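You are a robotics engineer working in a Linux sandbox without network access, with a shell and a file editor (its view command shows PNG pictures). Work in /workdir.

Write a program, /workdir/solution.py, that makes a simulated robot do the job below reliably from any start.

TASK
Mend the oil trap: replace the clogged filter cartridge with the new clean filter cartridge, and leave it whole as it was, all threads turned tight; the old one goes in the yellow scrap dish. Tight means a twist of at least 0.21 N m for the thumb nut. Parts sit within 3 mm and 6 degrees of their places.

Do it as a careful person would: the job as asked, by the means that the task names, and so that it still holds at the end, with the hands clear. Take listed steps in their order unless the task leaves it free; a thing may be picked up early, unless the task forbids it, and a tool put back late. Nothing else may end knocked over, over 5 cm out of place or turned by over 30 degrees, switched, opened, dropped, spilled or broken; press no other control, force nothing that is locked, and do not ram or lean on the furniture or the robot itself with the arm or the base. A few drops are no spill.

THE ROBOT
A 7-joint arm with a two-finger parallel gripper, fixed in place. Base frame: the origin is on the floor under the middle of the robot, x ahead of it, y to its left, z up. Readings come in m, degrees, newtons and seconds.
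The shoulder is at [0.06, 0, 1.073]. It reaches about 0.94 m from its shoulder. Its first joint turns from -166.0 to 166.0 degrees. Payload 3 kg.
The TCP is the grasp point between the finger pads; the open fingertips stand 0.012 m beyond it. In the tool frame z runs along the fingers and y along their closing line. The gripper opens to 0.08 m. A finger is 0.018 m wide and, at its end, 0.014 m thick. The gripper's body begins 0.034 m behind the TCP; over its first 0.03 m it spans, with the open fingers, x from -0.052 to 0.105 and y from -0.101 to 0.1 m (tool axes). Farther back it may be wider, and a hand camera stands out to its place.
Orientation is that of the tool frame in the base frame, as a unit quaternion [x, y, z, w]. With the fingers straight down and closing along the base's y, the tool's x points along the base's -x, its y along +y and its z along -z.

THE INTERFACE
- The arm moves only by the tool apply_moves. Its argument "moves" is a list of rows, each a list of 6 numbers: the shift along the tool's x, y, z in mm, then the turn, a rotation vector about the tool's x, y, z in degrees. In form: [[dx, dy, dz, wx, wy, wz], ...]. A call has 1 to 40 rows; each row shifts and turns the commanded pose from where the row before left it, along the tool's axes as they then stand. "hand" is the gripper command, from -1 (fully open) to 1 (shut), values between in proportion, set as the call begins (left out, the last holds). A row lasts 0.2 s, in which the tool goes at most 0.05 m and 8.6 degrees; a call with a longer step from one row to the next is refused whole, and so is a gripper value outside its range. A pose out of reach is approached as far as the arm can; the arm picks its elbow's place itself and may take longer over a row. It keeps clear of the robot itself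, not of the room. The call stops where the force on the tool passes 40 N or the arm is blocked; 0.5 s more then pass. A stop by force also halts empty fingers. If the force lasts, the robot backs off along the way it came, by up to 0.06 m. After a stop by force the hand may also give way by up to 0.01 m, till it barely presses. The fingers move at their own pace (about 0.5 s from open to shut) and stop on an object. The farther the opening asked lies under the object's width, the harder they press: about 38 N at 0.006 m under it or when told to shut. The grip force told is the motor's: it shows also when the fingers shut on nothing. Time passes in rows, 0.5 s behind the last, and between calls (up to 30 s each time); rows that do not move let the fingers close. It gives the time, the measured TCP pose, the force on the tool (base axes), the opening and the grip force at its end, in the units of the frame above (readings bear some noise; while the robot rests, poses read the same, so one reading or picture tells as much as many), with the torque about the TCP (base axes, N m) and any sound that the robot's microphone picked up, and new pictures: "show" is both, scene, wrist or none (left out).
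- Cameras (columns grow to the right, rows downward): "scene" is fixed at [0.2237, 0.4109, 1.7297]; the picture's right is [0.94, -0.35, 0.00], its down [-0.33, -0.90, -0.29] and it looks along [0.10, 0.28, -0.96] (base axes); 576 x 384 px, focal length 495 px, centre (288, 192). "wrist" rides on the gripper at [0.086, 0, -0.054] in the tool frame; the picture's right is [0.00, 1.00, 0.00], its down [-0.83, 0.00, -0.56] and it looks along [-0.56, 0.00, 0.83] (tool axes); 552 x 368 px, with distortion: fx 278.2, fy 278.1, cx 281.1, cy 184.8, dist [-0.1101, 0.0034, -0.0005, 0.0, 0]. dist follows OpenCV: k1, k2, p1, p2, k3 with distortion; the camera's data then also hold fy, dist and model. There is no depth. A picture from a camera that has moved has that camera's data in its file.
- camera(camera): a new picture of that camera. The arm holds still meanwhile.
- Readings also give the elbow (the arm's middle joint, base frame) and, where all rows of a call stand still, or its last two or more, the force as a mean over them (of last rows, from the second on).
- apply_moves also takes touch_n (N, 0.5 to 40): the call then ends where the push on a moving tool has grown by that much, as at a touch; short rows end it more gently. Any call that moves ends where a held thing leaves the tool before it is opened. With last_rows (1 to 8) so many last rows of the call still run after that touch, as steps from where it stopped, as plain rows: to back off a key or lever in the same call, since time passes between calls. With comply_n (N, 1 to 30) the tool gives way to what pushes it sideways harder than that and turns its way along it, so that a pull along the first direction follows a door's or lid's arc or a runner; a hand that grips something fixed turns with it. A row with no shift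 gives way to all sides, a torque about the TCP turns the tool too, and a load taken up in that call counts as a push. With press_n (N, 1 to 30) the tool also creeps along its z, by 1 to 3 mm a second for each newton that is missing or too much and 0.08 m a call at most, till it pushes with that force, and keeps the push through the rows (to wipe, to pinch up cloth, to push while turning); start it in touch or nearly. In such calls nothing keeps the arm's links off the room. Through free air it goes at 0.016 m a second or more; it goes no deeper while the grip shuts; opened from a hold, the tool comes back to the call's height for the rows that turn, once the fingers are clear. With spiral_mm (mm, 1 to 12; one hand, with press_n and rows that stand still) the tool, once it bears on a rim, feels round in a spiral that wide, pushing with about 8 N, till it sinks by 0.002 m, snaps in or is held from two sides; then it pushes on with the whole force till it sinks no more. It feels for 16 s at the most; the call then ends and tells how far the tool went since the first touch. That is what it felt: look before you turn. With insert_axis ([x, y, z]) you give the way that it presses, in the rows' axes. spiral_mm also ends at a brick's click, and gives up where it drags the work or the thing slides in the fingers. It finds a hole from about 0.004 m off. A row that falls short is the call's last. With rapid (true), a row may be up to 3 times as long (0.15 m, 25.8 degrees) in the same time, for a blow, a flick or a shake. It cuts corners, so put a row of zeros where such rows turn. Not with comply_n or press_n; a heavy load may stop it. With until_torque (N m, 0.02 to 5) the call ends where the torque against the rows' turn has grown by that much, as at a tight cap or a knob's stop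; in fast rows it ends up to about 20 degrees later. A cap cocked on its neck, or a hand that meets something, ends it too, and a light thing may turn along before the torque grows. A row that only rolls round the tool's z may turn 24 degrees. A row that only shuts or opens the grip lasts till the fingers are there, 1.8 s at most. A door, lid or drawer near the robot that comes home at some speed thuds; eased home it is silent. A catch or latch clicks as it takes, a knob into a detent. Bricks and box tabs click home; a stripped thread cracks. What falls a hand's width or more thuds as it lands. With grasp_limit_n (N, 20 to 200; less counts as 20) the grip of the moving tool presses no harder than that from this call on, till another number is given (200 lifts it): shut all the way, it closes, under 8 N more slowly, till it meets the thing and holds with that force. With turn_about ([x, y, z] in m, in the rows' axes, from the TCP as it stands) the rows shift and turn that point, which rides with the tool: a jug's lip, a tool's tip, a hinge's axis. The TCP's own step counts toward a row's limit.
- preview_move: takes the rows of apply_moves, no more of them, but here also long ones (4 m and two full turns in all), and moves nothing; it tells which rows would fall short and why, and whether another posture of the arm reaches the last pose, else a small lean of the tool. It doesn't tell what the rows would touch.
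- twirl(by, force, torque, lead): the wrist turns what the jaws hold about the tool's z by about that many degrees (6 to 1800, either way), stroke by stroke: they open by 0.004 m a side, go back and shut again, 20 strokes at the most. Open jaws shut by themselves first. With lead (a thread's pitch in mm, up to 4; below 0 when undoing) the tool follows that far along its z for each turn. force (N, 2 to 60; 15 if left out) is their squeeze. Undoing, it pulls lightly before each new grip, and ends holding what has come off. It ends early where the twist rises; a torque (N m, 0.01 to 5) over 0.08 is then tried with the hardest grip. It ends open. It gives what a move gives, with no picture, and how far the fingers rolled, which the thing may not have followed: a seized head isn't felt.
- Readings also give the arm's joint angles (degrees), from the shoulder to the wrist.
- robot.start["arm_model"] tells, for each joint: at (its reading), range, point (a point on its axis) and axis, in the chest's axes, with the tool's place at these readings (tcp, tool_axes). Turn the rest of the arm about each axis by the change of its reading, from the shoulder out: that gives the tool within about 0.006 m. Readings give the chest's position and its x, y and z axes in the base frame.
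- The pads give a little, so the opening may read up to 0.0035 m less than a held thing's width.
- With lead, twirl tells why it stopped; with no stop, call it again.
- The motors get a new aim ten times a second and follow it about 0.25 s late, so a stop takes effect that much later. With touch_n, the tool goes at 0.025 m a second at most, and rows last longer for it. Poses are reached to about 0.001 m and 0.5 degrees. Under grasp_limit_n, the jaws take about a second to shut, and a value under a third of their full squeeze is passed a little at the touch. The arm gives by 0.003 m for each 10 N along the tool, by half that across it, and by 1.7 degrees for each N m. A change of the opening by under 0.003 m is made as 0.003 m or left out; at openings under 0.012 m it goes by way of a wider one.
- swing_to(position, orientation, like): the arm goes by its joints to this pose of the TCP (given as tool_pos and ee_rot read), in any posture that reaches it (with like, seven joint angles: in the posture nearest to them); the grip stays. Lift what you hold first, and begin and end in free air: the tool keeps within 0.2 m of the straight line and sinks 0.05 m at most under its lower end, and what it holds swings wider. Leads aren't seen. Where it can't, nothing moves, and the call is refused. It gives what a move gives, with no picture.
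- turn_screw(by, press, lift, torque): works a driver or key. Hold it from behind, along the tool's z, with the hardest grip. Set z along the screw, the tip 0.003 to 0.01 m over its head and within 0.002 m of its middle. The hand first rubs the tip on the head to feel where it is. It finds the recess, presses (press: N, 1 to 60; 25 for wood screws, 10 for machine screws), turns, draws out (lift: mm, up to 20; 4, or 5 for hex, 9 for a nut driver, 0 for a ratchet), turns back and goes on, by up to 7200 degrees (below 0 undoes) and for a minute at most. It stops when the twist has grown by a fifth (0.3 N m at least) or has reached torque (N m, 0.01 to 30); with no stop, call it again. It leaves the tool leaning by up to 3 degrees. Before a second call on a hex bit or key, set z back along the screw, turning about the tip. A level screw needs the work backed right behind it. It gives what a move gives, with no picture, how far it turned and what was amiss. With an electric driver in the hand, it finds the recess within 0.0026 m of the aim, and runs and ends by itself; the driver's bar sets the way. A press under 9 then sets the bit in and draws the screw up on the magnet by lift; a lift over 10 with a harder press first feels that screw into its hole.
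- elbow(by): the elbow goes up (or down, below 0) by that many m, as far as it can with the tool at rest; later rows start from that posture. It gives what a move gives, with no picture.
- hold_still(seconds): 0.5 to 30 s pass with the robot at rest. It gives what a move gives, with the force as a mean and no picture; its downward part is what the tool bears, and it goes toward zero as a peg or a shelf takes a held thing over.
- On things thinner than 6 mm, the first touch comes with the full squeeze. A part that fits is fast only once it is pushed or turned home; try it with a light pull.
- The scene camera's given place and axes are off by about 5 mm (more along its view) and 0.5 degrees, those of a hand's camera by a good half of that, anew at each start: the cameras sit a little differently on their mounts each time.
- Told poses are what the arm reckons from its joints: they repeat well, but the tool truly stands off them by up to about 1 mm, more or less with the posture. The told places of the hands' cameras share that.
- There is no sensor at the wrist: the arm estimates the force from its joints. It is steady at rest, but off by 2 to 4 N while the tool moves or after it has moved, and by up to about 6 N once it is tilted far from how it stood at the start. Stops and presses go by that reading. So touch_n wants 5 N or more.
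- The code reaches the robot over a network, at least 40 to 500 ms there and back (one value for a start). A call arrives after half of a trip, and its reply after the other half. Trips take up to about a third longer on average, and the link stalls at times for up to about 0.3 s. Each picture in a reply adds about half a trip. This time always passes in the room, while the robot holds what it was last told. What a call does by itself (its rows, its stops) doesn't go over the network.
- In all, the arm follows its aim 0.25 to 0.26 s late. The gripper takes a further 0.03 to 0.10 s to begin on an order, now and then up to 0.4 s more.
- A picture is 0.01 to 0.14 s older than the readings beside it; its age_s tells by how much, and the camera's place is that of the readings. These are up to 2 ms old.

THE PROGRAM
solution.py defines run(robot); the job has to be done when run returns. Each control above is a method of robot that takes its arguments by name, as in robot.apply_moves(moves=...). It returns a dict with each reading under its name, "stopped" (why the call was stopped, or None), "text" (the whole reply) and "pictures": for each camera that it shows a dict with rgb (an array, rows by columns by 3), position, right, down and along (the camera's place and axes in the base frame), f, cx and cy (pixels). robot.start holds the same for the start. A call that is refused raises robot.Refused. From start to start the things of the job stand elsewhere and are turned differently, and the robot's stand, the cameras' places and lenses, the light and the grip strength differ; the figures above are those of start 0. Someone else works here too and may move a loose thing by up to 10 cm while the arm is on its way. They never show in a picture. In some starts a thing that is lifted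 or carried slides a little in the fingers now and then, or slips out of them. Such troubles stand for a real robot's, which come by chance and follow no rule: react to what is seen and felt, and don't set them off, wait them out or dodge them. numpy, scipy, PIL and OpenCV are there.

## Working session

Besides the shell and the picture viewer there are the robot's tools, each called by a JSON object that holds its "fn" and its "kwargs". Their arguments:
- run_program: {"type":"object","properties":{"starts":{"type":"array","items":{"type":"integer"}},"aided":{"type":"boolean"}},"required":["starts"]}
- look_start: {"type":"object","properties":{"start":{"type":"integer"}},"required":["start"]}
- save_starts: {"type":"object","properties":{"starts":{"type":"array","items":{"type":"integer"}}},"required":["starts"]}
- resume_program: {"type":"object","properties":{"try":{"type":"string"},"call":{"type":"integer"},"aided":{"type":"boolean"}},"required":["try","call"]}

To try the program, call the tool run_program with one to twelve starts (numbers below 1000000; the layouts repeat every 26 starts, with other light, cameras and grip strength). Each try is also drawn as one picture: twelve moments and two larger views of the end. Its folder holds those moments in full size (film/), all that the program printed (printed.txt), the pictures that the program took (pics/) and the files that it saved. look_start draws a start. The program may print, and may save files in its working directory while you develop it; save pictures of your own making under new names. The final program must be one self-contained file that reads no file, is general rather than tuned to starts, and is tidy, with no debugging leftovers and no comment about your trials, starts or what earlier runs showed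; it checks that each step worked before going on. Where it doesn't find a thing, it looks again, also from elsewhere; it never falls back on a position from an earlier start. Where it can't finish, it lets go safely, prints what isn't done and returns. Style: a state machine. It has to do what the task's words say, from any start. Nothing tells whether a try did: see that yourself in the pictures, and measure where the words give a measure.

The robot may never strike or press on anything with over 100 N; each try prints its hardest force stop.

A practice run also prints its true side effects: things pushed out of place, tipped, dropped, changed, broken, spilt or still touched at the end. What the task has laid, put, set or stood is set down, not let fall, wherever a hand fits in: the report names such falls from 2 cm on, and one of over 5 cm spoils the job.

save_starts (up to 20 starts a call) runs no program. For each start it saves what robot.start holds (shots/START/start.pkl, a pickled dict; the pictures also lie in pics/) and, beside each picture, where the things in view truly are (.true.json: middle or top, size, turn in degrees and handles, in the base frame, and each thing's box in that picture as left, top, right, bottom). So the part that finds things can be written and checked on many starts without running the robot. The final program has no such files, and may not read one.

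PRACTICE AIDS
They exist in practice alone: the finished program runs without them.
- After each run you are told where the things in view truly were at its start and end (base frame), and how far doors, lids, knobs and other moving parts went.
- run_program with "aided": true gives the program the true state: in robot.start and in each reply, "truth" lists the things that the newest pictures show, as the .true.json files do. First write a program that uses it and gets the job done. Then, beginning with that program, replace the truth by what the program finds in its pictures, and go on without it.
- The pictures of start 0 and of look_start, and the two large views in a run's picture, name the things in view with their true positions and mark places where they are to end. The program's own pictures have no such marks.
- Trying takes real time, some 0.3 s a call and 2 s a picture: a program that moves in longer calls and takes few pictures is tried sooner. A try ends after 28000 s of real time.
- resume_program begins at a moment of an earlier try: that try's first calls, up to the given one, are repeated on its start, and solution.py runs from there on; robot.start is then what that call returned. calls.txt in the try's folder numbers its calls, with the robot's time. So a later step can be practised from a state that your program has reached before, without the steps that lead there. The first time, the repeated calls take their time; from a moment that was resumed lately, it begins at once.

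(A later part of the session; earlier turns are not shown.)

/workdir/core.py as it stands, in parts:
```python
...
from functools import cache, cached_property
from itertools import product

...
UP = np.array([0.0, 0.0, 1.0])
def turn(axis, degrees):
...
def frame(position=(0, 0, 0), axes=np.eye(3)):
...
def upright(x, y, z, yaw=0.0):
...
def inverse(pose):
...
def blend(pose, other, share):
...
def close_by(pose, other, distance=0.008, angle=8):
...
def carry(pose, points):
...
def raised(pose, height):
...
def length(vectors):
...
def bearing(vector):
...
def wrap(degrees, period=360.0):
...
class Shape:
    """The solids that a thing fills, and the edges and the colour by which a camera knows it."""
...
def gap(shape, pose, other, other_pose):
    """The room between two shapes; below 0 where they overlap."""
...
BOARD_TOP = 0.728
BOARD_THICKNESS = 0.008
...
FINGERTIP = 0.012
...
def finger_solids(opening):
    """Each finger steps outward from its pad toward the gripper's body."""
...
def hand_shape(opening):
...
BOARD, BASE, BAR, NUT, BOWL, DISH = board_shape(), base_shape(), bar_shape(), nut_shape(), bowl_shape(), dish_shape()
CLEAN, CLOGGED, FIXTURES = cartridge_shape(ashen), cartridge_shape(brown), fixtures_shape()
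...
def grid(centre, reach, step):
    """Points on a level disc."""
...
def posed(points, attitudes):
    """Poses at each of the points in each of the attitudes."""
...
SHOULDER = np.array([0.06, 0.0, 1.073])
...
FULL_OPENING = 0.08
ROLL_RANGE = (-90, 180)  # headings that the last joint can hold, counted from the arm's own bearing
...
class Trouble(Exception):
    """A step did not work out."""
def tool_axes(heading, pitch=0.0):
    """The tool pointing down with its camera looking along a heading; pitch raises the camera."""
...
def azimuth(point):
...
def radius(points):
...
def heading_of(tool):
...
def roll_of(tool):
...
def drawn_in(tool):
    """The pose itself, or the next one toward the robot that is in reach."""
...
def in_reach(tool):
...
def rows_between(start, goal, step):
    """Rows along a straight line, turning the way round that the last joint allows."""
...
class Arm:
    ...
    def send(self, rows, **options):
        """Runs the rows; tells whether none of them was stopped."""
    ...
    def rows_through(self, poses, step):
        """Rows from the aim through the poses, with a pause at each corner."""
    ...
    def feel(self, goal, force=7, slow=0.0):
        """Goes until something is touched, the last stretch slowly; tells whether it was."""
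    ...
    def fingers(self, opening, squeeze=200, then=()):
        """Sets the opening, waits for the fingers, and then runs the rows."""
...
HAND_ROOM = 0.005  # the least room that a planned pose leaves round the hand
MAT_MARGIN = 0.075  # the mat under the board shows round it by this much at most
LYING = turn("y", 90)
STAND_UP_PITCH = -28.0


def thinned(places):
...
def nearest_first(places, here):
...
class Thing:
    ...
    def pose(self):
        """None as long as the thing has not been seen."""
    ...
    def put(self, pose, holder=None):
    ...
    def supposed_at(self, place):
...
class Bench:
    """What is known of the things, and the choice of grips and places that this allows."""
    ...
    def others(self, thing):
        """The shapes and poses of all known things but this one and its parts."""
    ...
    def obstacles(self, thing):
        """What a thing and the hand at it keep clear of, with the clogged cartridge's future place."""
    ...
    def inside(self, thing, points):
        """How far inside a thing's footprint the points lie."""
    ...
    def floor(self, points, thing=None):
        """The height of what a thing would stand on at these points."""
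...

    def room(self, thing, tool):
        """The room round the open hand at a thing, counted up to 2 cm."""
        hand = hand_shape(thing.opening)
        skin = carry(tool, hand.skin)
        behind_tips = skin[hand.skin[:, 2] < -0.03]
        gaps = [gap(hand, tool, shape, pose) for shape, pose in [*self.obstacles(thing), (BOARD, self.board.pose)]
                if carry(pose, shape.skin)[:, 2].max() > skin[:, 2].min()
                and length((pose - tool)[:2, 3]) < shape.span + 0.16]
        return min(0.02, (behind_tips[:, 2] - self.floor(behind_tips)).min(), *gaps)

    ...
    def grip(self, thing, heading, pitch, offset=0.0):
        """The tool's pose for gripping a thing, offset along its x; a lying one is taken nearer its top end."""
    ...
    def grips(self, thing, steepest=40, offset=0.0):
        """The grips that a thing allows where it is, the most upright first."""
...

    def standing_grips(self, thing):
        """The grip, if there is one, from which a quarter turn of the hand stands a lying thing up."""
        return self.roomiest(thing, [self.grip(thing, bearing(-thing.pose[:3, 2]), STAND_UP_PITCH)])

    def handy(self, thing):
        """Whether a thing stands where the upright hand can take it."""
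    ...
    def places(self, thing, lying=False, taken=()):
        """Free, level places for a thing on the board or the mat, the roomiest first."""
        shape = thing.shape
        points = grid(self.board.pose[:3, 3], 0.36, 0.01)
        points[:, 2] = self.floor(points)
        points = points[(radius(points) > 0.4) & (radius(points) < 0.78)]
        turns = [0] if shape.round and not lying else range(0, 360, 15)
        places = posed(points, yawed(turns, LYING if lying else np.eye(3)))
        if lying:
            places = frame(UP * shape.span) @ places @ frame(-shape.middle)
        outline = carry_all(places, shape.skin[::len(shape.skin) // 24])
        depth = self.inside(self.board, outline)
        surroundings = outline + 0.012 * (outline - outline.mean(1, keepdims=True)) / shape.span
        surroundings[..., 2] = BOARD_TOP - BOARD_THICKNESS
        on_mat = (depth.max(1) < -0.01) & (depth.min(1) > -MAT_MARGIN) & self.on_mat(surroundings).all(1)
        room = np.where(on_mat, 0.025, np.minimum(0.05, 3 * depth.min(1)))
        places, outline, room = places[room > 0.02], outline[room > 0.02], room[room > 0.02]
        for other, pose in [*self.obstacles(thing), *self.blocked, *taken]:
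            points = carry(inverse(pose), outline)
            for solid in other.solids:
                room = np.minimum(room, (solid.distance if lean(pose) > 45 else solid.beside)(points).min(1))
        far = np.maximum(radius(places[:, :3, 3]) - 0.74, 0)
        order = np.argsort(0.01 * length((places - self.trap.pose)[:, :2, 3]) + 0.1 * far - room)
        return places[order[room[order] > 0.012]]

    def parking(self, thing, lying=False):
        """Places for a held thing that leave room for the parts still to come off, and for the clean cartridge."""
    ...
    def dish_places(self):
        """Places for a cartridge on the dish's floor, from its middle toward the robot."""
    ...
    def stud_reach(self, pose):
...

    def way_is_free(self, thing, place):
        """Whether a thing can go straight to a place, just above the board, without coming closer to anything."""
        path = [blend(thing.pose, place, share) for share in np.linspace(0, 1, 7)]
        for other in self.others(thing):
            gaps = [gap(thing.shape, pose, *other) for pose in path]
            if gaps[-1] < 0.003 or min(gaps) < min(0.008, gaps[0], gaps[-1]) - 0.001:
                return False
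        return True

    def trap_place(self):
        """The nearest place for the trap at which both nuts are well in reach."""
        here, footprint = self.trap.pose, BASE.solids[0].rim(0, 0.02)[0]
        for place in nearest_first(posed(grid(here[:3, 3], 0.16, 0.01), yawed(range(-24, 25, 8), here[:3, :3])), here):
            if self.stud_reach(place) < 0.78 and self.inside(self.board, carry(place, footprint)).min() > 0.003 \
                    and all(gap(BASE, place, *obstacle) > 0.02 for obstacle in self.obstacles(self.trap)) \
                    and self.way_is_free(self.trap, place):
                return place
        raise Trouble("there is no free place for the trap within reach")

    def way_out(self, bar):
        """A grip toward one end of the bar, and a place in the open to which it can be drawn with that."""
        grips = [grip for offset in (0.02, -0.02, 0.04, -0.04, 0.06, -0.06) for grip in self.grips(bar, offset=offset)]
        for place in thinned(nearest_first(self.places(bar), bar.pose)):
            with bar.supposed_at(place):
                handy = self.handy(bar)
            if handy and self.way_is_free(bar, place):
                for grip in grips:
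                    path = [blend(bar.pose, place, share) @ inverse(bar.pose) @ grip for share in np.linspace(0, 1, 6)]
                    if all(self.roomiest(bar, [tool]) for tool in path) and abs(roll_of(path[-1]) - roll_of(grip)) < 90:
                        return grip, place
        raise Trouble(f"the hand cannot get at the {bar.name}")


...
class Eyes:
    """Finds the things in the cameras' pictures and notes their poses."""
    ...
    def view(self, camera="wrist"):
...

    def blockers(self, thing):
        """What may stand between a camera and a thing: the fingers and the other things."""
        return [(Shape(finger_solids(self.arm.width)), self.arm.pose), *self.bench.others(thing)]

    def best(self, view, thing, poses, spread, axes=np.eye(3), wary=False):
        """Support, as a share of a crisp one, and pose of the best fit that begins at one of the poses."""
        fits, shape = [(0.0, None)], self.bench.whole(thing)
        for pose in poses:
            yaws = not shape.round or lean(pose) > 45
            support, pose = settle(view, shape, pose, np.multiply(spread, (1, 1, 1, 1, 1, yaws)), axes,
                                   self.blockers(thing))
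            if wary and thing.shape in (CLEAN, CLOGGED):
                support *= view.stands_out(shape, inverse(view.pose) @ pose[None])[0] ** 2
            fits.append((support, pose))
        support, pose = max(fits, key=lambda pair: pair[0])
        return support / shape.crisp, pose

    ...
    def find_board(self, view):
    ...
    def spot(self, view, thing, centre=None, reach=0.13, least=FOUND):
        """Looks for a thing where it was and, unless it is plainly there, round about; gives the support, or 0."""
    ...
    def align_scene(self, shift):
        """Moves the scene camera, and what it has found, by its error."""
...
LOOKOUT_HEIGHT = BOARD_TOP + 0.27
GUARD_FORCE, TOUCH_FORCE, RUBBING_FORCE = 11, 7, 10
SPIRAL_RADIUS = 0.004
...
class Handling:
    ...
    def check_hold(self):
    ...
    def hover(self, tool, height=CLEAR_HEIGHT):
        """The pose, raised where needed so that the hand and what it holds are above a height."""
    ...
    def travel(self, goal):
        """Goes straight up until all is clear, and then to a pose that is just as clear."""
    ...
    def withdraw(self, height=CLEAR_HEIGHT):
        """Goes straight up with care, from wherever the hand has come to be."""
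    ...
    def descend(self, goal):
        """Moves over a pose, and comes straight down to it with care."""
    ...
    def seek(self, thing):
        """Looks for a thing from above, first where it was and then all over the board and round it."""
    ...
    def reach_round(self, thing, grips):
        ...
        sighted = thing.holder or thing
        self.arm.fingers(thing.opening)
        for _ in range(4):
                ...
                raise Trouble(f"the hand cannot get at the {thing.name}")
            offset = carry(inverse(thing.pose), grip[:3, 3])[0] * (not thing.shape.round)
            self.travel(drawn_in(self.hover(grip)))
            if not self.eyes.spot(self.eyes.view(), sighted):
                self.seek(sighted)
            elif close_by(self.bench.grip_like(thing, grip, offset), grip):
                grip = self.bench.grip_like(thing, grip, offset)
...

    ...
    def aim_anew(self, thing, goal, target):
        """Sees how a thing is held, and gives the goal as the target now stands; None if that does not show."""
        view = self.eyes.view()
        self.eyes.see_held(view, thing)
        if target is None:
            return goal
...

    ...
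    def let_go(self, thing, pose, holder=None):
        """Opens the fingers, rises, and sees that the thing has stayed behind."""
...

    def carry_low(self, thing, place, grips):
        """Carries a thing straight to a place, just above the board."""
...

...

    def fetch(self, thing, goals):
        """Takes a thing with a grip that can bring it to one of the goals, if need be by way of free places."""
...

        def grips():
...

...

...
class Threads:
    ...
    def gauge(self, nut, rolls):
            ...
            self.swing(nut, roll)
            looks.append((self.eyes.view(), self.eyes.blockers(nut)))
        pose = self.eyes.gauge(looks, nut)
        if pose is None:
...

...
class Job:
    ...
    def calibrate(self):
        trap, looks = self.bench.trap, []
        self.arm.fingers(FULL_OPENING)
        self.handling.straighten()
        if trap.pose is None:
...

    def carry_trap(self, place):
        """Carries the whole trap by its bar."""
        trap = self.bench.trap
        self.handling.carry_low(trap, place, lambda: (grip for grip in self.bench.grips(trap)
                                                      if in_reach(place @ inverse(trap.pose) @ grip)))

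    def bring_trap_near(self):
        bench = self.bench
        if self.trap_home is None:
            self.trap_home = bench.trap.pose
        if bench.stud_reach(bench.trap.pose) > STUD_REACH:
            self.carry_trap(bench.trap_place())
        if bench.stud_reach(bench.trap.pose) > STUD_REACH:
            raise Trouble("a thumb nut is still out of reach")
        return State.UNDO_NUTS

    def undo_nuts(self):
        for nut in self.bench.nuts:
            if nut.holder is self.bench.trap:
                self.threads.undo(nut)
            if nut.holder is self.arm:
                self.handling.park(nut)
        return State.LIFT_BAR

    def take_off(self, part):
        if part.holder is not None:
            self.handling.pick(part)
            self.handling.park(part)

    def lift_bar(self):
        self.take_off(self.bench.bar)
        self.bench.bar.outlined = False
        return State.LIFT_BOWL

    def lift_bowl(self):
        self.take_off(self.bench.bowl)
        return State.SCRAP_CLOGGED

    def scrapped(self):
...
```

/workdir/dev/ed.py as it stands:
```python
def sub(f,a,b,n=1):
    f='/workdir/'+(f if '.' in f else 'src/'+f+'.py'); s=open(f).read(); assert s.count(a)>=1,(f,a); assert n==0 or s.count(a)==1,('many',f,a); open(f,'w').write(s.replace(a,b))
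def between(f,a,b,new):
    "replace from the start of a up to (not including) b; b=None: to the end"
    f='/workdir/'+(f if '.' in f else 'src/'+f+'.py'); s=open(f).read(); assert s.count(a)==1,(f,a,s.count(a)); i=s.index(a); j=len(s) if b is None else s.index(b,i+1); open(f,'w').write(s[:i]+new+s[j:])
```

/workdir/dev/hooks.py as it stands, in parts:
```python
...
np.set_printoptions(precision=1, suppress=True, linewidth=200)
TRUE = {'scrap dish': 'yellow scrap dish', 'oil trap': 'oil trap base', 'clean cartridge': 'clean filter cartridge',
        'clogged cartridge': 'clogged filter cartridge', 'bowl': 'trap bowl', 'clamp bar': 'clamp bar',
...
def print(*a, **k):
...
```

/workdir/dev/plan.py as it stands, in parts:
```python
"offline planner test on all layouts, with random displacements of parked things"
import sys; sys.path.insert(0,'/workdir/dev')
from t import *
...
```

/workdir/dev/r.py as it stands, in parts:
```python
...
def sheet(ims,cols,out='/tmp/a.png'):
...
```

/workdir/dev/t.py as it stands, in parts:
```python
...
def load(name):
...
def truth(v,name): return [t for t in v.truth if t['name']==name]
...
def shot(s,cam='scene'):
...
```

View /tmp/a.png

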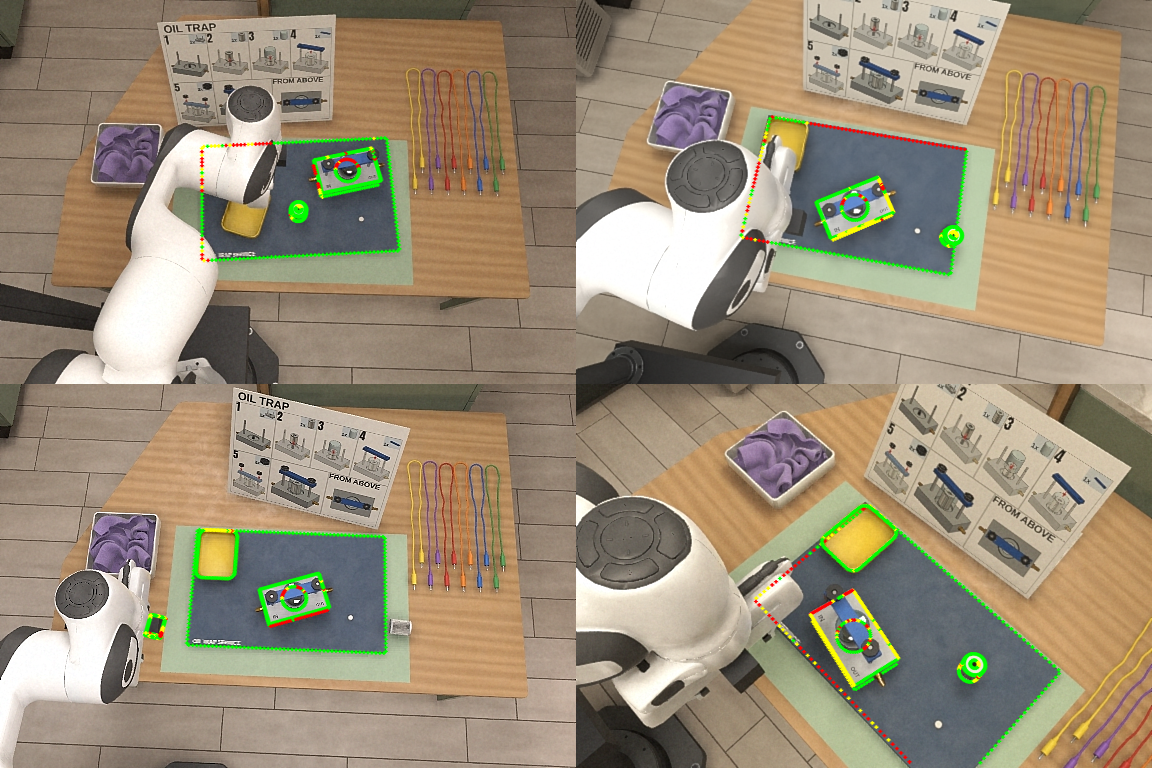

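```bash
cd /workdir && python3 - <<'E'
exec(open('dev/ed.py').read())
between('g_eyes','    def blockers(','    def best(','''    def blockers(self, view, thing):
        """What may stand between a camera and a thing: the other things, and the hand or its fingers."""
        rides = close_by(view.pose, self.arm.pose, 0.15, np.inf)
        hand = Shape(finger_solids(self.arm.width)) if rides else hand_shape(FULL_OPENING)
        return [(hand, self.arm.pose), *self.bench.others(thing)]

''')
sub('g_eyes','self.blockers(thing))','self.blockers(view, thing))')
sub('i_nuts','''            looks.append((self.eyes.view(), self.eyes.blockers(nut)))
''','''            view = self.eyes.view()
            looks.append((view, self.eyes.blockers(view, nut)))
''')
E
cat > /tmp/s5.py <<'E'
import sys; sys.path.insert(0,'/workdir/dev')
from t import *
class Hand: pose=frame((0,0,2.)); width=0.08
for s in (229,233,234,288,0,78,286):
    d=pickle.load(open(f'/workdir/shots/{s}/start.pkl','rb')); H=Hand(); H.pose=frame(d['tool_pos'],Rotation.from_quat(d['ee_rot']).as_matrix())
    v=shot(s); b=Bench(); e=Eyes(None,H,b); e.find_board(v); print(s,np.round([e.spot(v,th,b.board.middle,0.4) for th in (b.trap,b.dish,b.clean)],2),b.clean.middle-truth(v,'clean filter cartridge')[0]['centre'])
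E
python3 /tmp/s5.py
cat > dev/mc.py <<'E'
"saves the bench states in which a parked thing has been displaced at random: dev/mc_<half>.pk"
import sys; sys.path.insert(0,'/workdir/dev')
from t import *
class Hand: pose=frame((0,0,2.)); width=0.08
half=int(sys.argv[1]); rng=np.random.default_rng(half); N=14; cases=[]; mats={}
for s in range(half,26,2):
    v=shot(s); b=Bench(); H=Hand(); e=Eyes(None,H,b)
    ok=[e.find_board(v)]+[e.spot(v,th,b.board.middle,0.4) for th in (b.trap,b.dish,b.clean)]
    t=truth(v,'oil trap base')[0]; e.align_scene(np.r_[t['centre'][:2]-b.trap.pose[:2,3],0]); b.trap.put(upright(*t['centre'][:2],BOARD_TOP,bearing(b.trap.pose[:3,0]))); mats[s]=v.pose
    def pick(th,g): H.pose=g; th.put(th.pose,H)
    def park(th,lying=False): th.put(next(b.parking(th,lying)))
    def moved(th):
        P=th.pose
        for k in range(N):
            for _ in range(50):
                q=frame(rng.uniform(.04,.1)*turn('z',rng.uniform(0,360))[:,0])@P@upright(0,0,0,rng.uniform(-5,5)); sk=carry(q,th.shape.skin); d=b.inside(b.board,sk)
                if (d.min()>0 if P[2,3]>.724 else d.max()<0 and d.min()>-.09) and all(gap(th.shape,q,*o)>0.004 for o in b.others(th)+[(FIXTURES,b.board.pose)]): break
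            else: continue
            th.put(q); cases.append((s,th.name,{t.name:(t.holder is not None,t.local) for t in b.things+[b.board]}))
        th.put(P)
    if b.clean.lying:
        if not b.standing_grips(b.clean): pick(b.clean,next(b.grips(b.clean))); park(b.clean,True)
        pick(b.clean,b.standing_grips(b.clean)[0]); park(b.clean)
    if not b.handy(b.clean): moved(b.clean); pick(b.clean,next(b.grips(b.clean))); park(b.clean)
    if b.stud_reach(b.trap.pose)>0.797: b.trap.put(b.trap_place())
    for th in (*b.nuts,b.bar,b.bowl):
        pick(th,next(b.grips(th)) if th.shape is not NUT else b.grip(th,azimuth(th.middle)+45,0)); park(th)
    b.clogged.put(b.dish_places()[0])
    for th in (b.clean,b.bowl,b.bar,*b.nuts[::-1]): moved(th); th.holder,th.local=b.trap,th.seat
pickle.dump((cases,mats),open(f'/workdir/dev/mc_{half}.pk','wb'))
E
cat > dev/mcl.py <<'E'
import sys; sys.path.insert(0,'/workdir/dev')
from t import *
from collections import Counter
VIEWS={}
def cases(half):
    cs,mats=pickle.load(open(f'/workdir/dev/mc_{half}.pk','rb'))
    for k,(s,name,st) in enumerate(cs):
        b=Bench()
        for t in b.things+[b.board]: t.holder,t.local=(b.trap if st[t.name][0] else None),st[t.name][1]
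        if s not in VIEWS: VIEWS.clear(); VIEWS[s]=shot(s); VIEWS[s].pose=mats[s]
        b.mat_views=[VIEWS[s]]
        yield k,s,b,next(t for t in b.things if t.name==name)
def picture(b,th,label):
    im=np.full((220,330,3),255,np.uint8); I=inverse(b.board.pose)
    for sh,p in b.others(th)+[(FIXTURES,b.board.pose),(BOARD,b.board.pose),(th.shape,th.pose)]:
        for q in carry(I@p,sh.skin): cv2.circle(im,(int(165+q[0]*500),int(110-q[1]*500)),1,(0,0,255) if p is th.pose else (0,0,0) if sh in(BOARD,FIXTURES) else (200,0,0),-1)
    q=carry(I,SHOULDER); cv2.circle(im,(int(165+q[0]*500),int(110-q[1]*500)),int(.785*500),(0,150,0),1); cv2.putText(im,label,(3,215),0,0.5,(0,0,255),1); return im
E
(python3 dev/mc.py 0 > /tmp/o0 2>&1 & sleep 3; python3 dev/mc.py 1 > /tmp/o1 2>&1; wait); cat /tmp/o0 /tmp/o1
```

```text
229 [0.75 0.72 1.15] [ 0.0082  0.0039 -0.    ]
233 [0.85 1.01 1.13] [ 0.0049  0.0051 -0.    ]
234 [0.79 1.05 1.27] [-0.6113 -0.0292 -0.0001]
288 [0.79 1.03 1.27] [0.0007 0.0078 0.    ]
0 [0.84 1.05 0.66] [-0.005   0.004  -0.0001]
78 [0.8  1.06 0.69] [ 0.0015  0.0001 -0.0001]
286 [0.79 1.06 0.67] [ 0.0096  0.0107 -0.0001]
```

```bash
cd /workdir && cat > /tmp/m1.py <<'E'
exec(open('/workdir/dev/mcl.py').read())
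half=int(sys.argv[1]); C=Counter(); bad=[]; ims=[]
for k,s,b,th in cases(half):
    g=next(b.grips(th),None); r='ok' if g is not None else 'none'
    if g is not None and abs(g[2,0])>.1: r='pitched'
    C[th.name.split()[-1],r]+=1
    if g is None: bad.append(k); ims.append((th.name.split()[-1],picture(b,th,f'{s} {k} {th.name[-4:]} r{radius(th.middle):.2f}')))
print(sorted(C.items())); pickle.dump((bad,ims),open(f'/workdir/dev/bad_{half}.pk','wb'))
E
(python3 /tmp/m1.py 0 > /tmp/o0 2>&1 & sleep 3; python3 /tmp/m1.py 1 > /tmp/o1 2>&1; wait); cat /tmp/o0 /tmp/o1
```

```text
[(('bar', 'none'), 73), (('bar', 'ok'), 79), (('bar', 'pitched'), 15), (('bowl', 'ok'), 179), (('bowl', 'pitched'), 2), (('cartridge', 'none'), 16), (('cartridge', 'ok'), 164), (('cartridge', 'pitched'), 58), (('nut', 'none'), 29), (('nut', 'ok'), 296), (('nut', 'pitched'), 39)]
[(('bar', 'none'), 60), (('bar', 'ok'), 111), (('bar', 'pitched'), 9), (('bowl', 'ok'), 182), (('cartridge', 'none'), 25), (('cartridge', 'ok'), 140), (('cartridge', 'pitched'), 59), (('nut', 'none'), 14), (('nut', 'ok'), 304), (('nut', 'pitched'), 46)]
```

```bash
cd /workdir && python3 - <<'E'
exec(open('/workdir/dev/mcl.py').read())
ims=pickle.load(open('dev/bad_0.pk','rb'))[1]+pickle.load(open('dev/bad_1.pk','rb'))[1]
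sel=[]
for n,step in (('bar',14),('cartridge',4),('nut',4)): sel+=[cv2.resize(i,None,fx=.8,fy=.8,interpolation=cv2.INTER_AREA) for m,i in ims if m==n][::step][:10]
sheet(sel,5)
E
```

```text
(no output)
```

View /tmp/a.png

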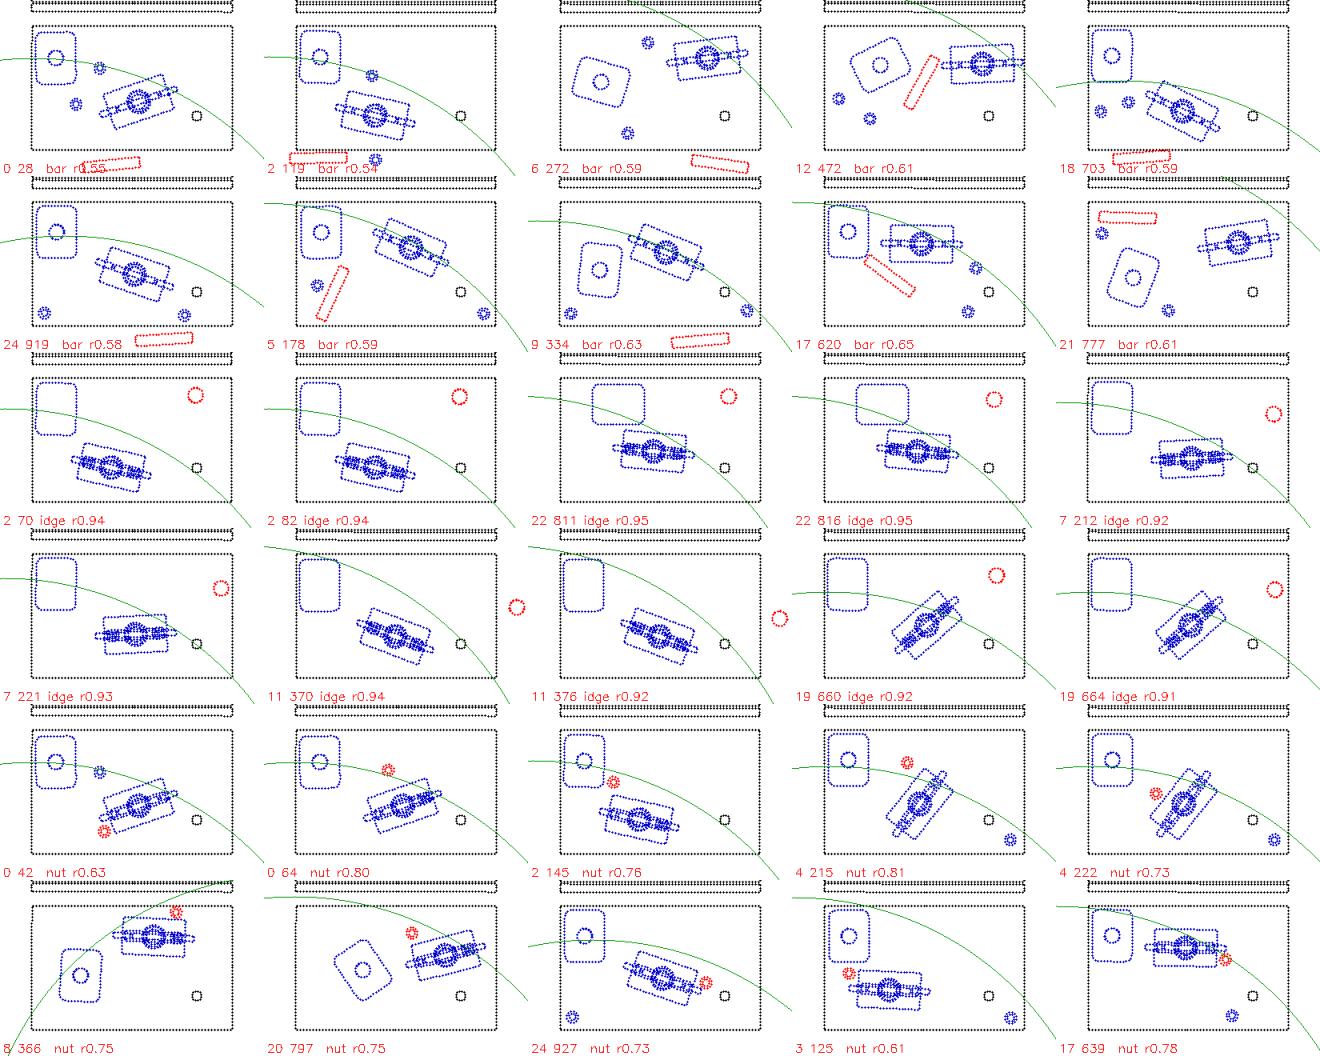

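```bash
cd /workdir && cp -r src /tmp/src_033 && python3 - <<'E'
exec(open('dev/ed.py').read())
between('f_bench','    def room(self, thing, tool):','    def standing_grips(','''    def room(self, thing, tool, shut=False):
        """The room round the hand at a thing, counted up to 2 cm."""
        hand = hand_shape(0.0 if shut else thing.opening)
        skin = carry(tool, hand.skin)
        behind_tips = skin[hand.skin[:, 2] < -0.03]
        gaps = [gap(hand, tool, shape, pose) for shape, pose in [*self.obstacles(thing), (BOARD, self.board.pose)]
                if carry(pose, shape.skin)[:, 2].max() > skin[:, 2].min()
                and length((pose - tool)[:2, 3]) < shape.span + 0.16]
        return min(0.02, (behind_tips[:, 2] - self.floor(behind_tips)).min(), *gaps)

    def roomiest(self, thing, tools, roll=45, shut=False):
        """Those poses of the tool that are in reach and leave room, the best first."""
        rated = [(self.room(thing, tool, shut), tool) for tool in tools if in_reach(tool)]
        rated.sort(key=lambda pair: abs(roll_of(pair[1]) - roll) * 2e-5 - pair[0])
        return [tool for room, tool in rated if room >= HAND_ROOM]

    def grip(self, thing, heading, pitch):
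        """The tool's pose for gripping a thing; a lying one is taken nearer its top end."""
        if thing.lying:
            return frame(carry(thing.pose, thing.shape.middle + 0.008 * UP), tool_axes(heading, pitch))
        height = max(thing.grip_height, 0.0135 + 0.009 * abs(np.sin(np.radians(pitch))))
        return frame(thing.pose[:3, 3] + height * UP, tool_axes(heading, pitch))

    def grip_like(self, thing, tool):
        """The grip nearest to this pose of the tool."""
        heading = heading_of(tool)
        if thing.lying or not thing.shape.round:
            heading += wrap(bearing(thing.pose[:3, 2 if thing.lying else 0]) - heading, 180)
        return self.grip(thing, heading, np.degrees(np.arcsin(tool[2, 0])))

    def grips(self, thing, steepest=40):
        """The grips that a thing allows where it is, the most upright first."""
        if thing.lying or not thing.shape.round:
            headings = bearing(thing.pose[:3, 2 if thing.lying else 0]) + np.array([0, 180])
        else:
            headings = azimuth(thing.middle) + ROLLS
        for pitch in range(0, min(steepest, 10 if thing is self.trap else 40) + 1, 10):
            yield from self.roomiest(thing, [self.grip(thing, heading, way)
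                                             for heading in headings for way in {pitch, -pitch}])

    def touches(self, thing):
        """The poses at which the shut fingers' tips, or their lower edge, lie on a thing; the most upright first."""
        offsets = [0] if thing.shape.round else [0, 0.03, -0.03, 0.055, -0.055]
        for pitch in (0, 20, -20, 40, -40, 55):
            tip = frame((0.009 * np.sign(pitch), 0, -FINGERTIP))
            for top in carry(thing.pose, [(offset, 0, thing.shape.height) for offset in offsets]):
                tools = [frame(top, tool_axes(heading, pitch)) @ tip for heading in azimuth(top) + ROLLS]
                yield from self.roomiest(thing, tools, shut=True)[::3]

''')
sub('f_bench','STAND_UP_PITCH = -28.0\n','STAND_UP_PITCH = -28.0\nROLLS = np.arange(ROLL_RANGE[0] + 5, ROLL_RANGE[1], 10)  # that are tried where the hand is free to turn\n')
between('f_bench','    def way_is_free(','    def trap_place(','''    def way_is_free(self, thing, place, fixed=()):
        """Whether a thing can go straight to a place without coming closer to the other things or the fixed ones."""
        path = [blend(thing.pose, place, share) for share in np.linspace(0, 1, 7)]
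        for other in [*self.others(thing), *fixed]:
            gaps = [gap(thing.shape, pose, *other) for pose in path]
            if gaps[-1] < 0.003 or min(gaps) < min(0.008, gaps[0], gaps[-1]) - 0.001:
                return False
        return True

    def can_slide(self, thing, place):
        """Whether a thing can slide straight to a place, staying on the board or on the mat."""
        depth, fixed = self.inside(self.board, carry(place, thing.shape.skin)).min(), [(FIXTURES, self.board.pose)]
        if place[2, 3] > BOARD_TOP - BOARD_THICKNESS / 2:
            return depth > 0 and self.way_is_free(thing, place, fixed)
        return depth > -MAT_MARGIN and self.way_is_free(thing, place, [*fixed, (BOARD, self.board.pose)])

''')
between('f_bench','    def way_out(self, bar):',None,'''    def way_out(self, thing):
        """A touch on a thing's top, and the nearest place where it is easily gripped to which that can draw it."""
        here, touches = thing.pose, [*islice(self.touches(thing), 20)]
        for place in nearest_first(posed(grid(here[:3, 3], 0.15, 0.012), [here[:3, :3]]), here):
            if touches and self.can_slide(thing, place):
                with thing.supposed_at(place):
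                    grip = next(self.grips(thing, 0), None)
                if grip is not None and self.room(thing, grip) > 2 * HAND_ROOM:
                    shifts = [frame((place - here)[:3, 3] * share) for share in np.linspace(1, 0.1, 7)]
                    for touch in touches:
                        if all(self.roomiest(thing, [shift @ touch], shut=True) for shift in shifts):
                            return touch, place
        raise Trouble(f"the hand cannot get at the {thing.name}")
''')
sub('a_geom','from itertools import product','from itertools import islice, product')
sub('h_hand','''            offset = carry(inverse(thing.pose), grip[:3, 3])[0] * (not thing.shape.round)
''','')
sub('h_hand','grip_like(thing, grip, offset)','grip_like(thing, grip)',0)
between('h_hand','    def carry_low(','    def fetch(','''    def carry_trap(self, place):
        """Carries the whole trap by its bar straight to a place, just above the board."""
        arm, trap = self.arm, self.bench.trap
        self.pick(trap, lambda: (grip for grip in self.bench.grips(trap)
                                 if in_reach(place @ inverse(trap.pose) @ grip)))
        tool = place @ inverse(trap.pose) @ arm.pose
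        arm.send(arm.rows_through([raised(arm.aim, 0.013), raised(tool, 0.013)], 0.008))
        self.check_hold()
        arm.send(rows_between(arm.aim, raised(arm.aim, -0.013), 0.002))
        self.let_go(trap, upright(*trap.pose[:2, 3], place[2, 3], bearing(trap.pose[:3, 0])))

    def drag(self, thing):
        """Draws a thing that the fingers cannot get round into the open, pressing on it with their tips."""
        arm, start = self.arm, thing.pose
        touch, place = self.bench.way_out(thing)
        arm.fingers(0)
        self.travel(drawn_in(self.hover(touch)))
        if self.eyes.spot(self.eyes.view(), thing) and close_by(thing.pose, start, 0.004, np.inf):
            touch = frame((thing.pose - start)[:3, 3]) @ touch
            self.descend(raised(touch, 0.008))
            if arm.feel(raised(touch, -0.005), TOUCH_FORCE, slow=0.013):
                arm.send(rows_between(arm.aim, frame((place - start)[:3, 3]) @ arm.aim, 0.004),
                         press_n=DRAGGING_FORCE, insert_axis=(-touch[2, :3]).tolist())
                thing.put(place)
            self.withdraw()
        arm.fingers(thing.opening)
        if not self.eyes.spot(self.eyes.view(), thing):
            self.seek(thing)

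    def shift(self, thing):
        """Moves a thing to a better place; a lying one is stood up there if the grip allows it."""
        bench = self.bench
        if thing.holder is None and not thing.lying and next(bench.grips(thing), None) is None:
            return self.drag(thing)
        self.pick(thing, lambda: thing.lying and bench.standing_grips(thing) or bench.grips(thing))
        self.park(thing, lying=thing.shape.round and next(bench.parking(thing), None) is None)

''')
sub('h_hand','GUARD_FORCE, TOUCH_FORCE, RUBBING_FORCE = 11, 7, 10','GUARD_FORCE, TOUCH_FORCE, RUBBING_FORCE, DRAGGING_FORCE = 11, 7, 10, 7')
between('j_job','    def carry_trap(','    def bring_trap_near(','')
sub('j_job','self.carry_trap(','self.handling.carry_trap(',0)
E
cat > /tmp/m2.py <<'E'
exec(open('/workdir/dev/mcl.py').read())
half=int(sys.argv[1]); C=Counter(); ims=[]; bad=pickle.load(open(f'/workdir/dev/bad_{half}.pk','rb'))[0]; T=[]
for k,s,b,th in cases(half):
    if k not in bad or (th is b.bar and k%2): continue
    t0=time.time()
    try: touch,place=b.way_out(th); r='drawn'+' pitched'*bool(abs(touch[2,0])>.1)
    except Trouble: r='none'+' notouch'*(next(b.touches(th),None) is None); ims.append((th.name.split()[-1],picture(b,th,f'{s} {k} {r} r{radius(th.middle):.2f}')))
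    C[th.name.split()[-1],r]+=1; T.append(time.time()-t0)
print(sorted(C.items()),np.percentile(T,[50,90,100])); pickle.dump(ims,open(f'/tmp/bad2_{half}.pk','wb'))
E
(python3 /tmp/m2.py 0 > /tmp/o0 2>&1 & sleep 3; python3 /tmp/m2.py 1 > /tmp/o1 2>&1; wait); cat /tmp/o0 /tmp/o1; python3 dev/mk.py resume=runs/033_start29/st_191_FIT_BAR.pkl stop=FIT_NUTS
```

```text
[(('bar', 'drawn'), 34), (('bar', 'none'), 1), (('cartridge', 'drawn pitched'), 1), (('cartridge', 'none notouch'), 15), (('nut', 'drawn'), 2), (('nut', 'drawn pitched'), 4), (('nut', 'none'), 5), (('nut', 'none notouch'), 18)] [ 0.769   3.0477 13.1641]
[(('bar', 'drawn'), 27), (('bar', 'none'), 2), (('cartridge', 'drawn pitched'), 2), (('cartridge', 'none'), 1), (('cartridge', 'none notouch'), 22), (('nut', 'drawn'), 1), (('nut', 'drawn pitched'), 5), (('nut', 'none'), 1), (('nut', 'none notouch'), 7)] [ 0.5782  2.7574 12.6379]
1986 lines
```

{"fn": "resume_program", "kwargs": {"try": "033_start29", "call": 191, "aided": true}}

```text
start 29: the program ran to its end; ended at 413 s after 31 calls; force stops 0; side effects: none; picture: runs/039_start29/film.png
truly, at the start (base frame, m): oil trap base middle [0.285, 0.557, 0.787], turned -1.0 degrees; clean filter cartridge middle [0.468, 0.573, 0.753], turned 62.0 degrees; trap bowl middle [0.285, 0.557, 0.788], turned -1.0 degrees; clamp bar middle [0.285, 0.557, 0.827], turned -1.0 degrees; thumb nut middle [0.229, 0.558, 0.84], turned -1.0 degrees; thumb nut middle [0.341, 0.556, 0.84], turned -1.0 degrees; clogged filter cartridge middle [0.285, 0.557, 0.78], turned -1.0 degrees; yellow scrap dish top [0.18, 0.689, 0.732], turned 2.0 degrees; purple face towel middle [-0.076, 0.7, 0.743], its own corners [[-0.154, 0.628, 0.728], [0.003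, 0.622, 0.739], [-0.005, 0.764, 0.753], [-0.132, 0.716, 0.763]], 29% lying open; white towel dish middle [-0.075, 0.7, 0.74], turned 0.0 degrees; scrap dish middle [0.18, 0.689, 0.74], turned 2.0 degrees
truly, at the end (base frame, m): oil trap base middle [0.286, 0.556, 0.787], turned -1.0 degrees; clean filter cartridge middle [0.286, 0.556, 0.78], turned 106.0 degrees; trap bowl middle [0.285, 0.556, 0.788], turned 8.0 degrees; clamp bar middle [0.285, 0.557, 0.827], turned -2.0 degrees; thumb nut middle [0.595, 0.507, 0.735], turned -25.0 degrees; thumb nut middle [0.295, 0.737, 0.735], turned 86.0 degrees; clogged filter cartridge middle [0.181, 0.689, 0.757], turned 11.0 degrees; yellow scrap dish top [0.18, 0.69, 0.732], turned 2.0 degrees; parts board middle [0.372, 0.615, 0.727], turned 2.0 degrees; scrap dish middle [0.18, 0.69, 0.74], turned 2.0 degrees; oil trap leaflet middle [0.323, 0.915, 0.853], turned 2.0 degrees; purple face towel middle [-0.076, 0.7, 0.743], its own corners [[-0.154, 0.628, 0.728], [0.003, 0.622, 0.739], [-0.005, 0.764, 0.753], [-0.132, 0.716, 0.763]], 29% lying open; white towel dish middle [-0.075, 0.7, 0.74], turned 0.0 degrees; yellow toner plug middle [0.684, 0.642, 0.726], turned -180.0 degrees
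Trying to fit the clamp bar: the hand cannot get at the clamp bar.
calls 222 sim 413s real 56s cpu 5s
```

```bash
cd /workdir && W=210 dev/lg 039_start29 195 208 all | head -24; python3 - <<'E'
exec(open('/workdir/dev/mcl.py').read())
ims=pickle.load(open('/tmp/bad2_0.pk','rb'))+pickle.load(open('/tmp/bad2_1.pk','rb'))
sel=[cv2.resize(i,None,fx=.8,fy=.8,interpolation=cv2.INTER_AREA) for m,i in ims if m!='cartridge']
sheet(sel[::2][:20],5)
E
```

```text
[195 362] . apply 2 [0. 0. 0. 0. 0. 0.] {'touch_n': 22} -> [214. 396.9 881.1] F [-1.1, 0.0, -0.3] w 0.04
[195 362] ===== FIT_BAR
[196 365] . apply 1 [0. 0. 0. 0. 0. 0.] {'hand': 1.0, gl: 200} -> [214. 396.9 881.1] F [-0.9, 0.0, 0.2] w 0.0
[197 368] . apply 10 [ 41.6 -68.1 1. 0.1 0.1 73. ] {} -> [290.6 434.6 879.7] F [-1.4, 0.2, -0.5] w 0.0
[198 368] spot clamp bar 1.04 [1.04] err [0.8 0.5 0. ] dyaw 0.2
[199 368] . apply 1 [ 0.1 -1. 0. -0.1 -0. 0.1] {} -> [291.4 435.3 879.7] F [-1.2, 0.6, -0.2] w 0.0
[200 374] . apply 27 [ 0.4 -0. 127.8 -0. -0. 0.1] {'touch_n': 11} -> [291.4 434.8 751.9] F [-1.3, -0.2, 1.9] w 0.0
[201 377] . apply 8 [ 0.2 -0.1 12.9 -0.1 -0. 0.1] {'touch_n': 7} -> [291.9 435.3 744.1] F [-0.4, 0.8, 0.0] w 0.0 ["stopped in row 8: the force on the tool changed by as much as was asked; the commanded pose now
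[202 381] !! TRUE clamp bar at rest [-59.8 -33.5 -0. -0. ] [0.232, 0.401, 0.726] 0 -1.0
[202 381] . apply 18 [17.1 67.9 -0.1 0. 0. 0. ] {'press_n': 7, 'insert_axis': [-0.0, -0.0, 1.0]} -> [230.8 399.9 743.9] F [1.3, 0.8, 6.6] w 0.0
[203 387] !! TRUE clamp bar at rest [ 1.1 3. -0. -0. ] [0.232, 0.401, 0.726] 0 -1.0
[203 387] . apply 29 [ 0.1 -0.4 -136.3 0. 0. 0. ] {'touch_n': 22} -> [230.6 399.6 878.9] F [-0.7, -0.4, -0.3] w 0.0
[204 388] . apply 1 [0. 0. 0. 0. 0. 0.] {'hand': 0.0, gl: 200} -> [230.6 399.6 879. ] F [-0.7, -0.4, -0.1] w 0.04
[205 388] spot clamp bar 1.02 [1.02] err [ 0. -0.6 0. ] dyaw 0.4
[206 389] . apply 1 [0. 0. 0. 0. 0. 0.] {'hand': 0.0, gl: 200} -> [230.6 399.6 879. ] F [-0.7, -0.4, -0.1] w 0.04
[207 392] . apply 10 [ 0.6 -1.3 -0.5 -0.1 -0.1 -72.6] {} -> [232.4 399.9 878.9] F [0.1, 0.9, 0.5] w 0.04
[208 392] spot clamp bar 0.99 [0.99] err [ 0.2 -0.9 0. ] dyaw 0.3
```

View /tmp/a.png

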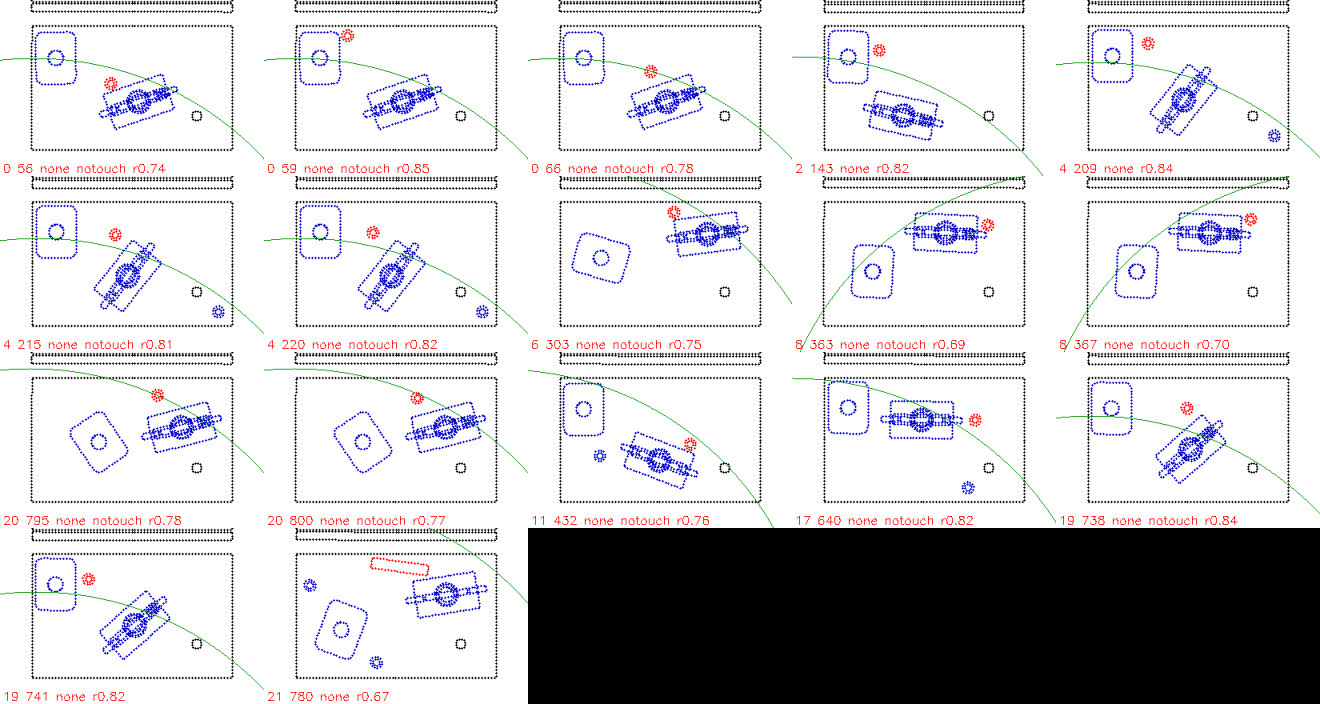

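```bash
cd /workdir && cat > /tmp/m3.py <<'E'
exec(open('/workdir/dev/mcl.py').read())
import core
half=int(sys.argv[1]); C=Counter(); bad=pickle.load(open(f'/workdir/dev/bad_{half}.pk','rb'))[0]
def count(b,th,rolls,pitches,tilts,single):
    top=carry(th.pose,(0,0,th.shape.height)); th.opening=0.08
    for pitch in pitches:
      for tilt in tilts:
        for side in ((1,-1) if single else (0,)):
            tip=frame((0.009*np.sign(pitch),side*0.047,-FINGERTIP))
            tools=[frame(top,tool_axes(h,pitch)@turn('x',tilt))@tip for h in azimuth(top)+rolls]
            if b.roomiest(th,tools,shut=not single): return True
    return False
for k,s,b,th in cases(half):
    if k not in bad or th.shape is not NUT or next(b.touches(th),None) is not None: continue
    P=(0,20,-20,40,-40,55); C['n']+=1
    C['tilt']+=count(b,th,ROLLS,P,(20,-20,40,-40),False); C['single']+=count(b,th,ROLLS,P,(0,),True); C['fine']+=count(b,th,ROLLS,(10,-10,30,-30,50,-50,60,-60),(0,),False)
    core.ROLL_RANGE=(-112,202); C['roll']+=count(b,th,np.arange(-110,201,10),P,(0,),False); C['roll+tilt']+=count(b,th,np.arange(-110,201,10),P,(0,20,-20,40,-40),False);core.ROLL_RANGE=(-90,180)
print(C)
E
(python3 /tmp/m3.py 0 > /tmp/o0 2>&1 & sleep 3; python3 /tmp/m3.py 1 > /tmp/o1 2>&1; wait); cat /tmp/o0 /tmp/o1
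```

```text
Counter({'n': 18, 'single': 18, 'roll+tilt': 13, 'tilt': 8, 'roll': 6, 'fine': 3})
Counter({'n': 7, 'single': 6, 'roll+tilt': 4, 'roll': 2, 'tilt': 1, 'fine': 1})
```

```bash
cd /workdir && python3 - <<'E'
exec(open('dev/ed.py').read())
sub('f_bench','''    def room(self, thing, tool, shut=False):
        """The room round the hand at a thing, counted up to 2 cm."""
        hand = hand_shape(0.0 if shut else thing.opening)''','''    def room(self, thing, tool, opening=None):
        """The room round the open hand at a thing, counted up to 2 cm."""
        hand = hand_shape(opening or thing.opening)''')
sub('f_bench','def roomiest(self, thing, tools, roll=45, shut=False):','def roomiest(self, thing, tools, roll=45, opening=None):')
sub('f_bench','self.room(thing, tool, shut)','self.room(thing, tool, opening)')
between('f_bench','    def touches(self, thing):','    def standing_grips(','''    def touches(self, thing):
        """The poses at which one fingertip of the wide open hand lies on a thing, the most upright first."""
        offsets = [0] if thing.shape.round else [0, 0.03, -0.03, 0.055, -0.055]
        for pitch, offset in product((0, 20, -20, 40, -40, 55), offsets):
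            top = carry(thing.pose, (offset, 0, thing.shape.height))
            tips = [(-0.009 * np.sign(pitch), side * (FULL_OPENING / 2 + 0.007), FINGERTIP) for side in (-1, 1)]
            tools = [frame(top, tool_axes(heading, pitch)) @ inverse(frame(tip))
                     for heading in azimuth(top) + ROLLS for tip in tips]
            yield from self.roomiest(thing, tools, opening=FULL_OPENING)[:12]

''')
sub('f_bench','islice(self.touches(thing), 20)','islice(self.touches(thing), 40)')
sub('f_bench','[shift @ touch], shut=True)','[shift @ touch], opening=FULL_OPENING)')
sub('h_hand','''pressing on it with their tips."""''','''pressing on it with one of their tips."""''')
sub('h_hand','''        arm.fingers(0)
        self.travel(drawn_in(self.hover(touch)))''','''        arm.fingers(FULL_OPENING)
        self.travel(drawn_in(self.hover(touch)))''')
sub('h_hand','''            self.withdraw()
        arm.fingers(thing.opening)
''','''            self.withdraw()
''')
sub('f_bench','''        far = np.maximum(radius(places[:, :3, 3]) - 0.74, 0)
        order = np.argsort(0.01 * length((places - self.trap.pose)[:, :2, 3]) + 0.1 * far - room)''','''        far = np.maximum(radius(places[:, :3, 3]) - 0.7, 0)
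        order = np.argsort(0.01 * length((places - self.trap.pose)[:, :2, 3]) + 0.3 * far - room)''')
E
(python3 /tmp/m2.py 0 > /tmp/o0 2>&1 & sleep 3; python3 /tmp/m2.py 1 > /tmp/o1 2>&1; wait); cat /tmp/o0 /tmp/o1; python3 dev/mk.py resume=runs/033_start46/st_294_FIT_NUTS.pkl stop=TIGHTEN
```

```text
[(('bar', 'drawn'), 34), (('bar', 'none'), 1), (('cartridge', 'drawn pitched'), 3), (('cartridge', 'none'), 1), (('cartridge', 'none notouch'), 12), (('nut', 'drawn'), 16), (('nut', 'drawn pitched'), 2), (('nut', 'none'), 9), (('nut', 'none notouch'), 2)] [ 1.569   8.7379 14.8876]
[(('bar', 'drawn'), 27), (('bar', 'none'), 2), (('cartridge', 'drawn'), 2), (('cartridge', 'drawn pitched'), 4), (('cartridge', 'none'), 4), (('cartridge', 'none notouch'), 15), (('nut', 'drawn'), 10), (('nut', 'none'), 3), (('nut', 'none notouch'), 1)] [ 1.4459  3.5142 15.2876]
1986 lines
```

{"fn": "resume_program", "kwargs": {"try": "033_start46", "call": 294, "aided": true}}

```text
start 46: the program ran to its end; ended at 707 s after 71 calls; force stops 0; side effects: none; picture: runs/040_start46/film.png
truly, at the start (base frame, m): oil trap base middle [0.457, 0.666, 0.787], turned 14.0 degrees; clean filter cartridge middle [0.555, 0.537, 0.753], turned 138.0 degrees; trap bowl middle [0.457, 0.666, 0.788], turned 14.0 degrees; clamp bar middle [0.457, 0.666, 0.827], turned 14.0 degrees; thumb nut middle [0.403, 0.652, 0.84], turned 14.0 degrees; thumb nut middle [0.512, 0.679, 0.84], turned 14.0 degrees; clogged filter cartridge middle [0.457, 0.666, 0.78], turned 14.0 degrees; yellow scrap dish top [0.229, 0.599, 0.732], turned -146.0 degrees; scrap dish middle [0.229, 0.599, 0.74], turned -146.0 degrees
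truly, at the end (base frame, m): oil trap base middle [0.439, 0.636, 0.787], turned 14.0 degrees; clean filter cartridge middle [0.439, 0.636, 0.78], turned -161.0 degrees; trap bowl middle [0.44, 0.635, 0.788], turned 64.0 degrees; clamp bar middle [0.439, 0.636, 0.827], turned 14.0 degrees; thumb nut middle [0.385, 0.622, 0.841], turned 87.0 degrees; thumb nut middle [0.494, 0.649, 0.841], turned -83.0 degrees; clogged filter cartridge middle [0.229, 0.602, 0.757], turned 29.0 degrees; yellow scrap dish top [0.229, 0.599, 0.732], turned -146.0 degrees; parts board middle [0.31, 0.605, 0.727], turned 0.0 degrees; scrap dish middle [0.229, 0.599, 0.74], turned -146.0 degrees; yellow toner plug middle [0.634, 0.642, 0.726], turned -180.0 degrees; yellow toner plug middle [0.656, 0.702, 0.726], turned 180.0 degrees; purple toner plug middle [0.677, 0.642, 0.726], turned -180.0 degrees; oil trap leaflet middle [0.233, 0.936, 0.853], turned 17.0 degrees; purple toner plug middle [0.698, 0.702, 0.726], turned 180.0 degrees; red toner plug middle [0.719, 0.642, 0.726], turned -180.0 degrees
calls 365 sim 707s real 202s cpu 11s
```

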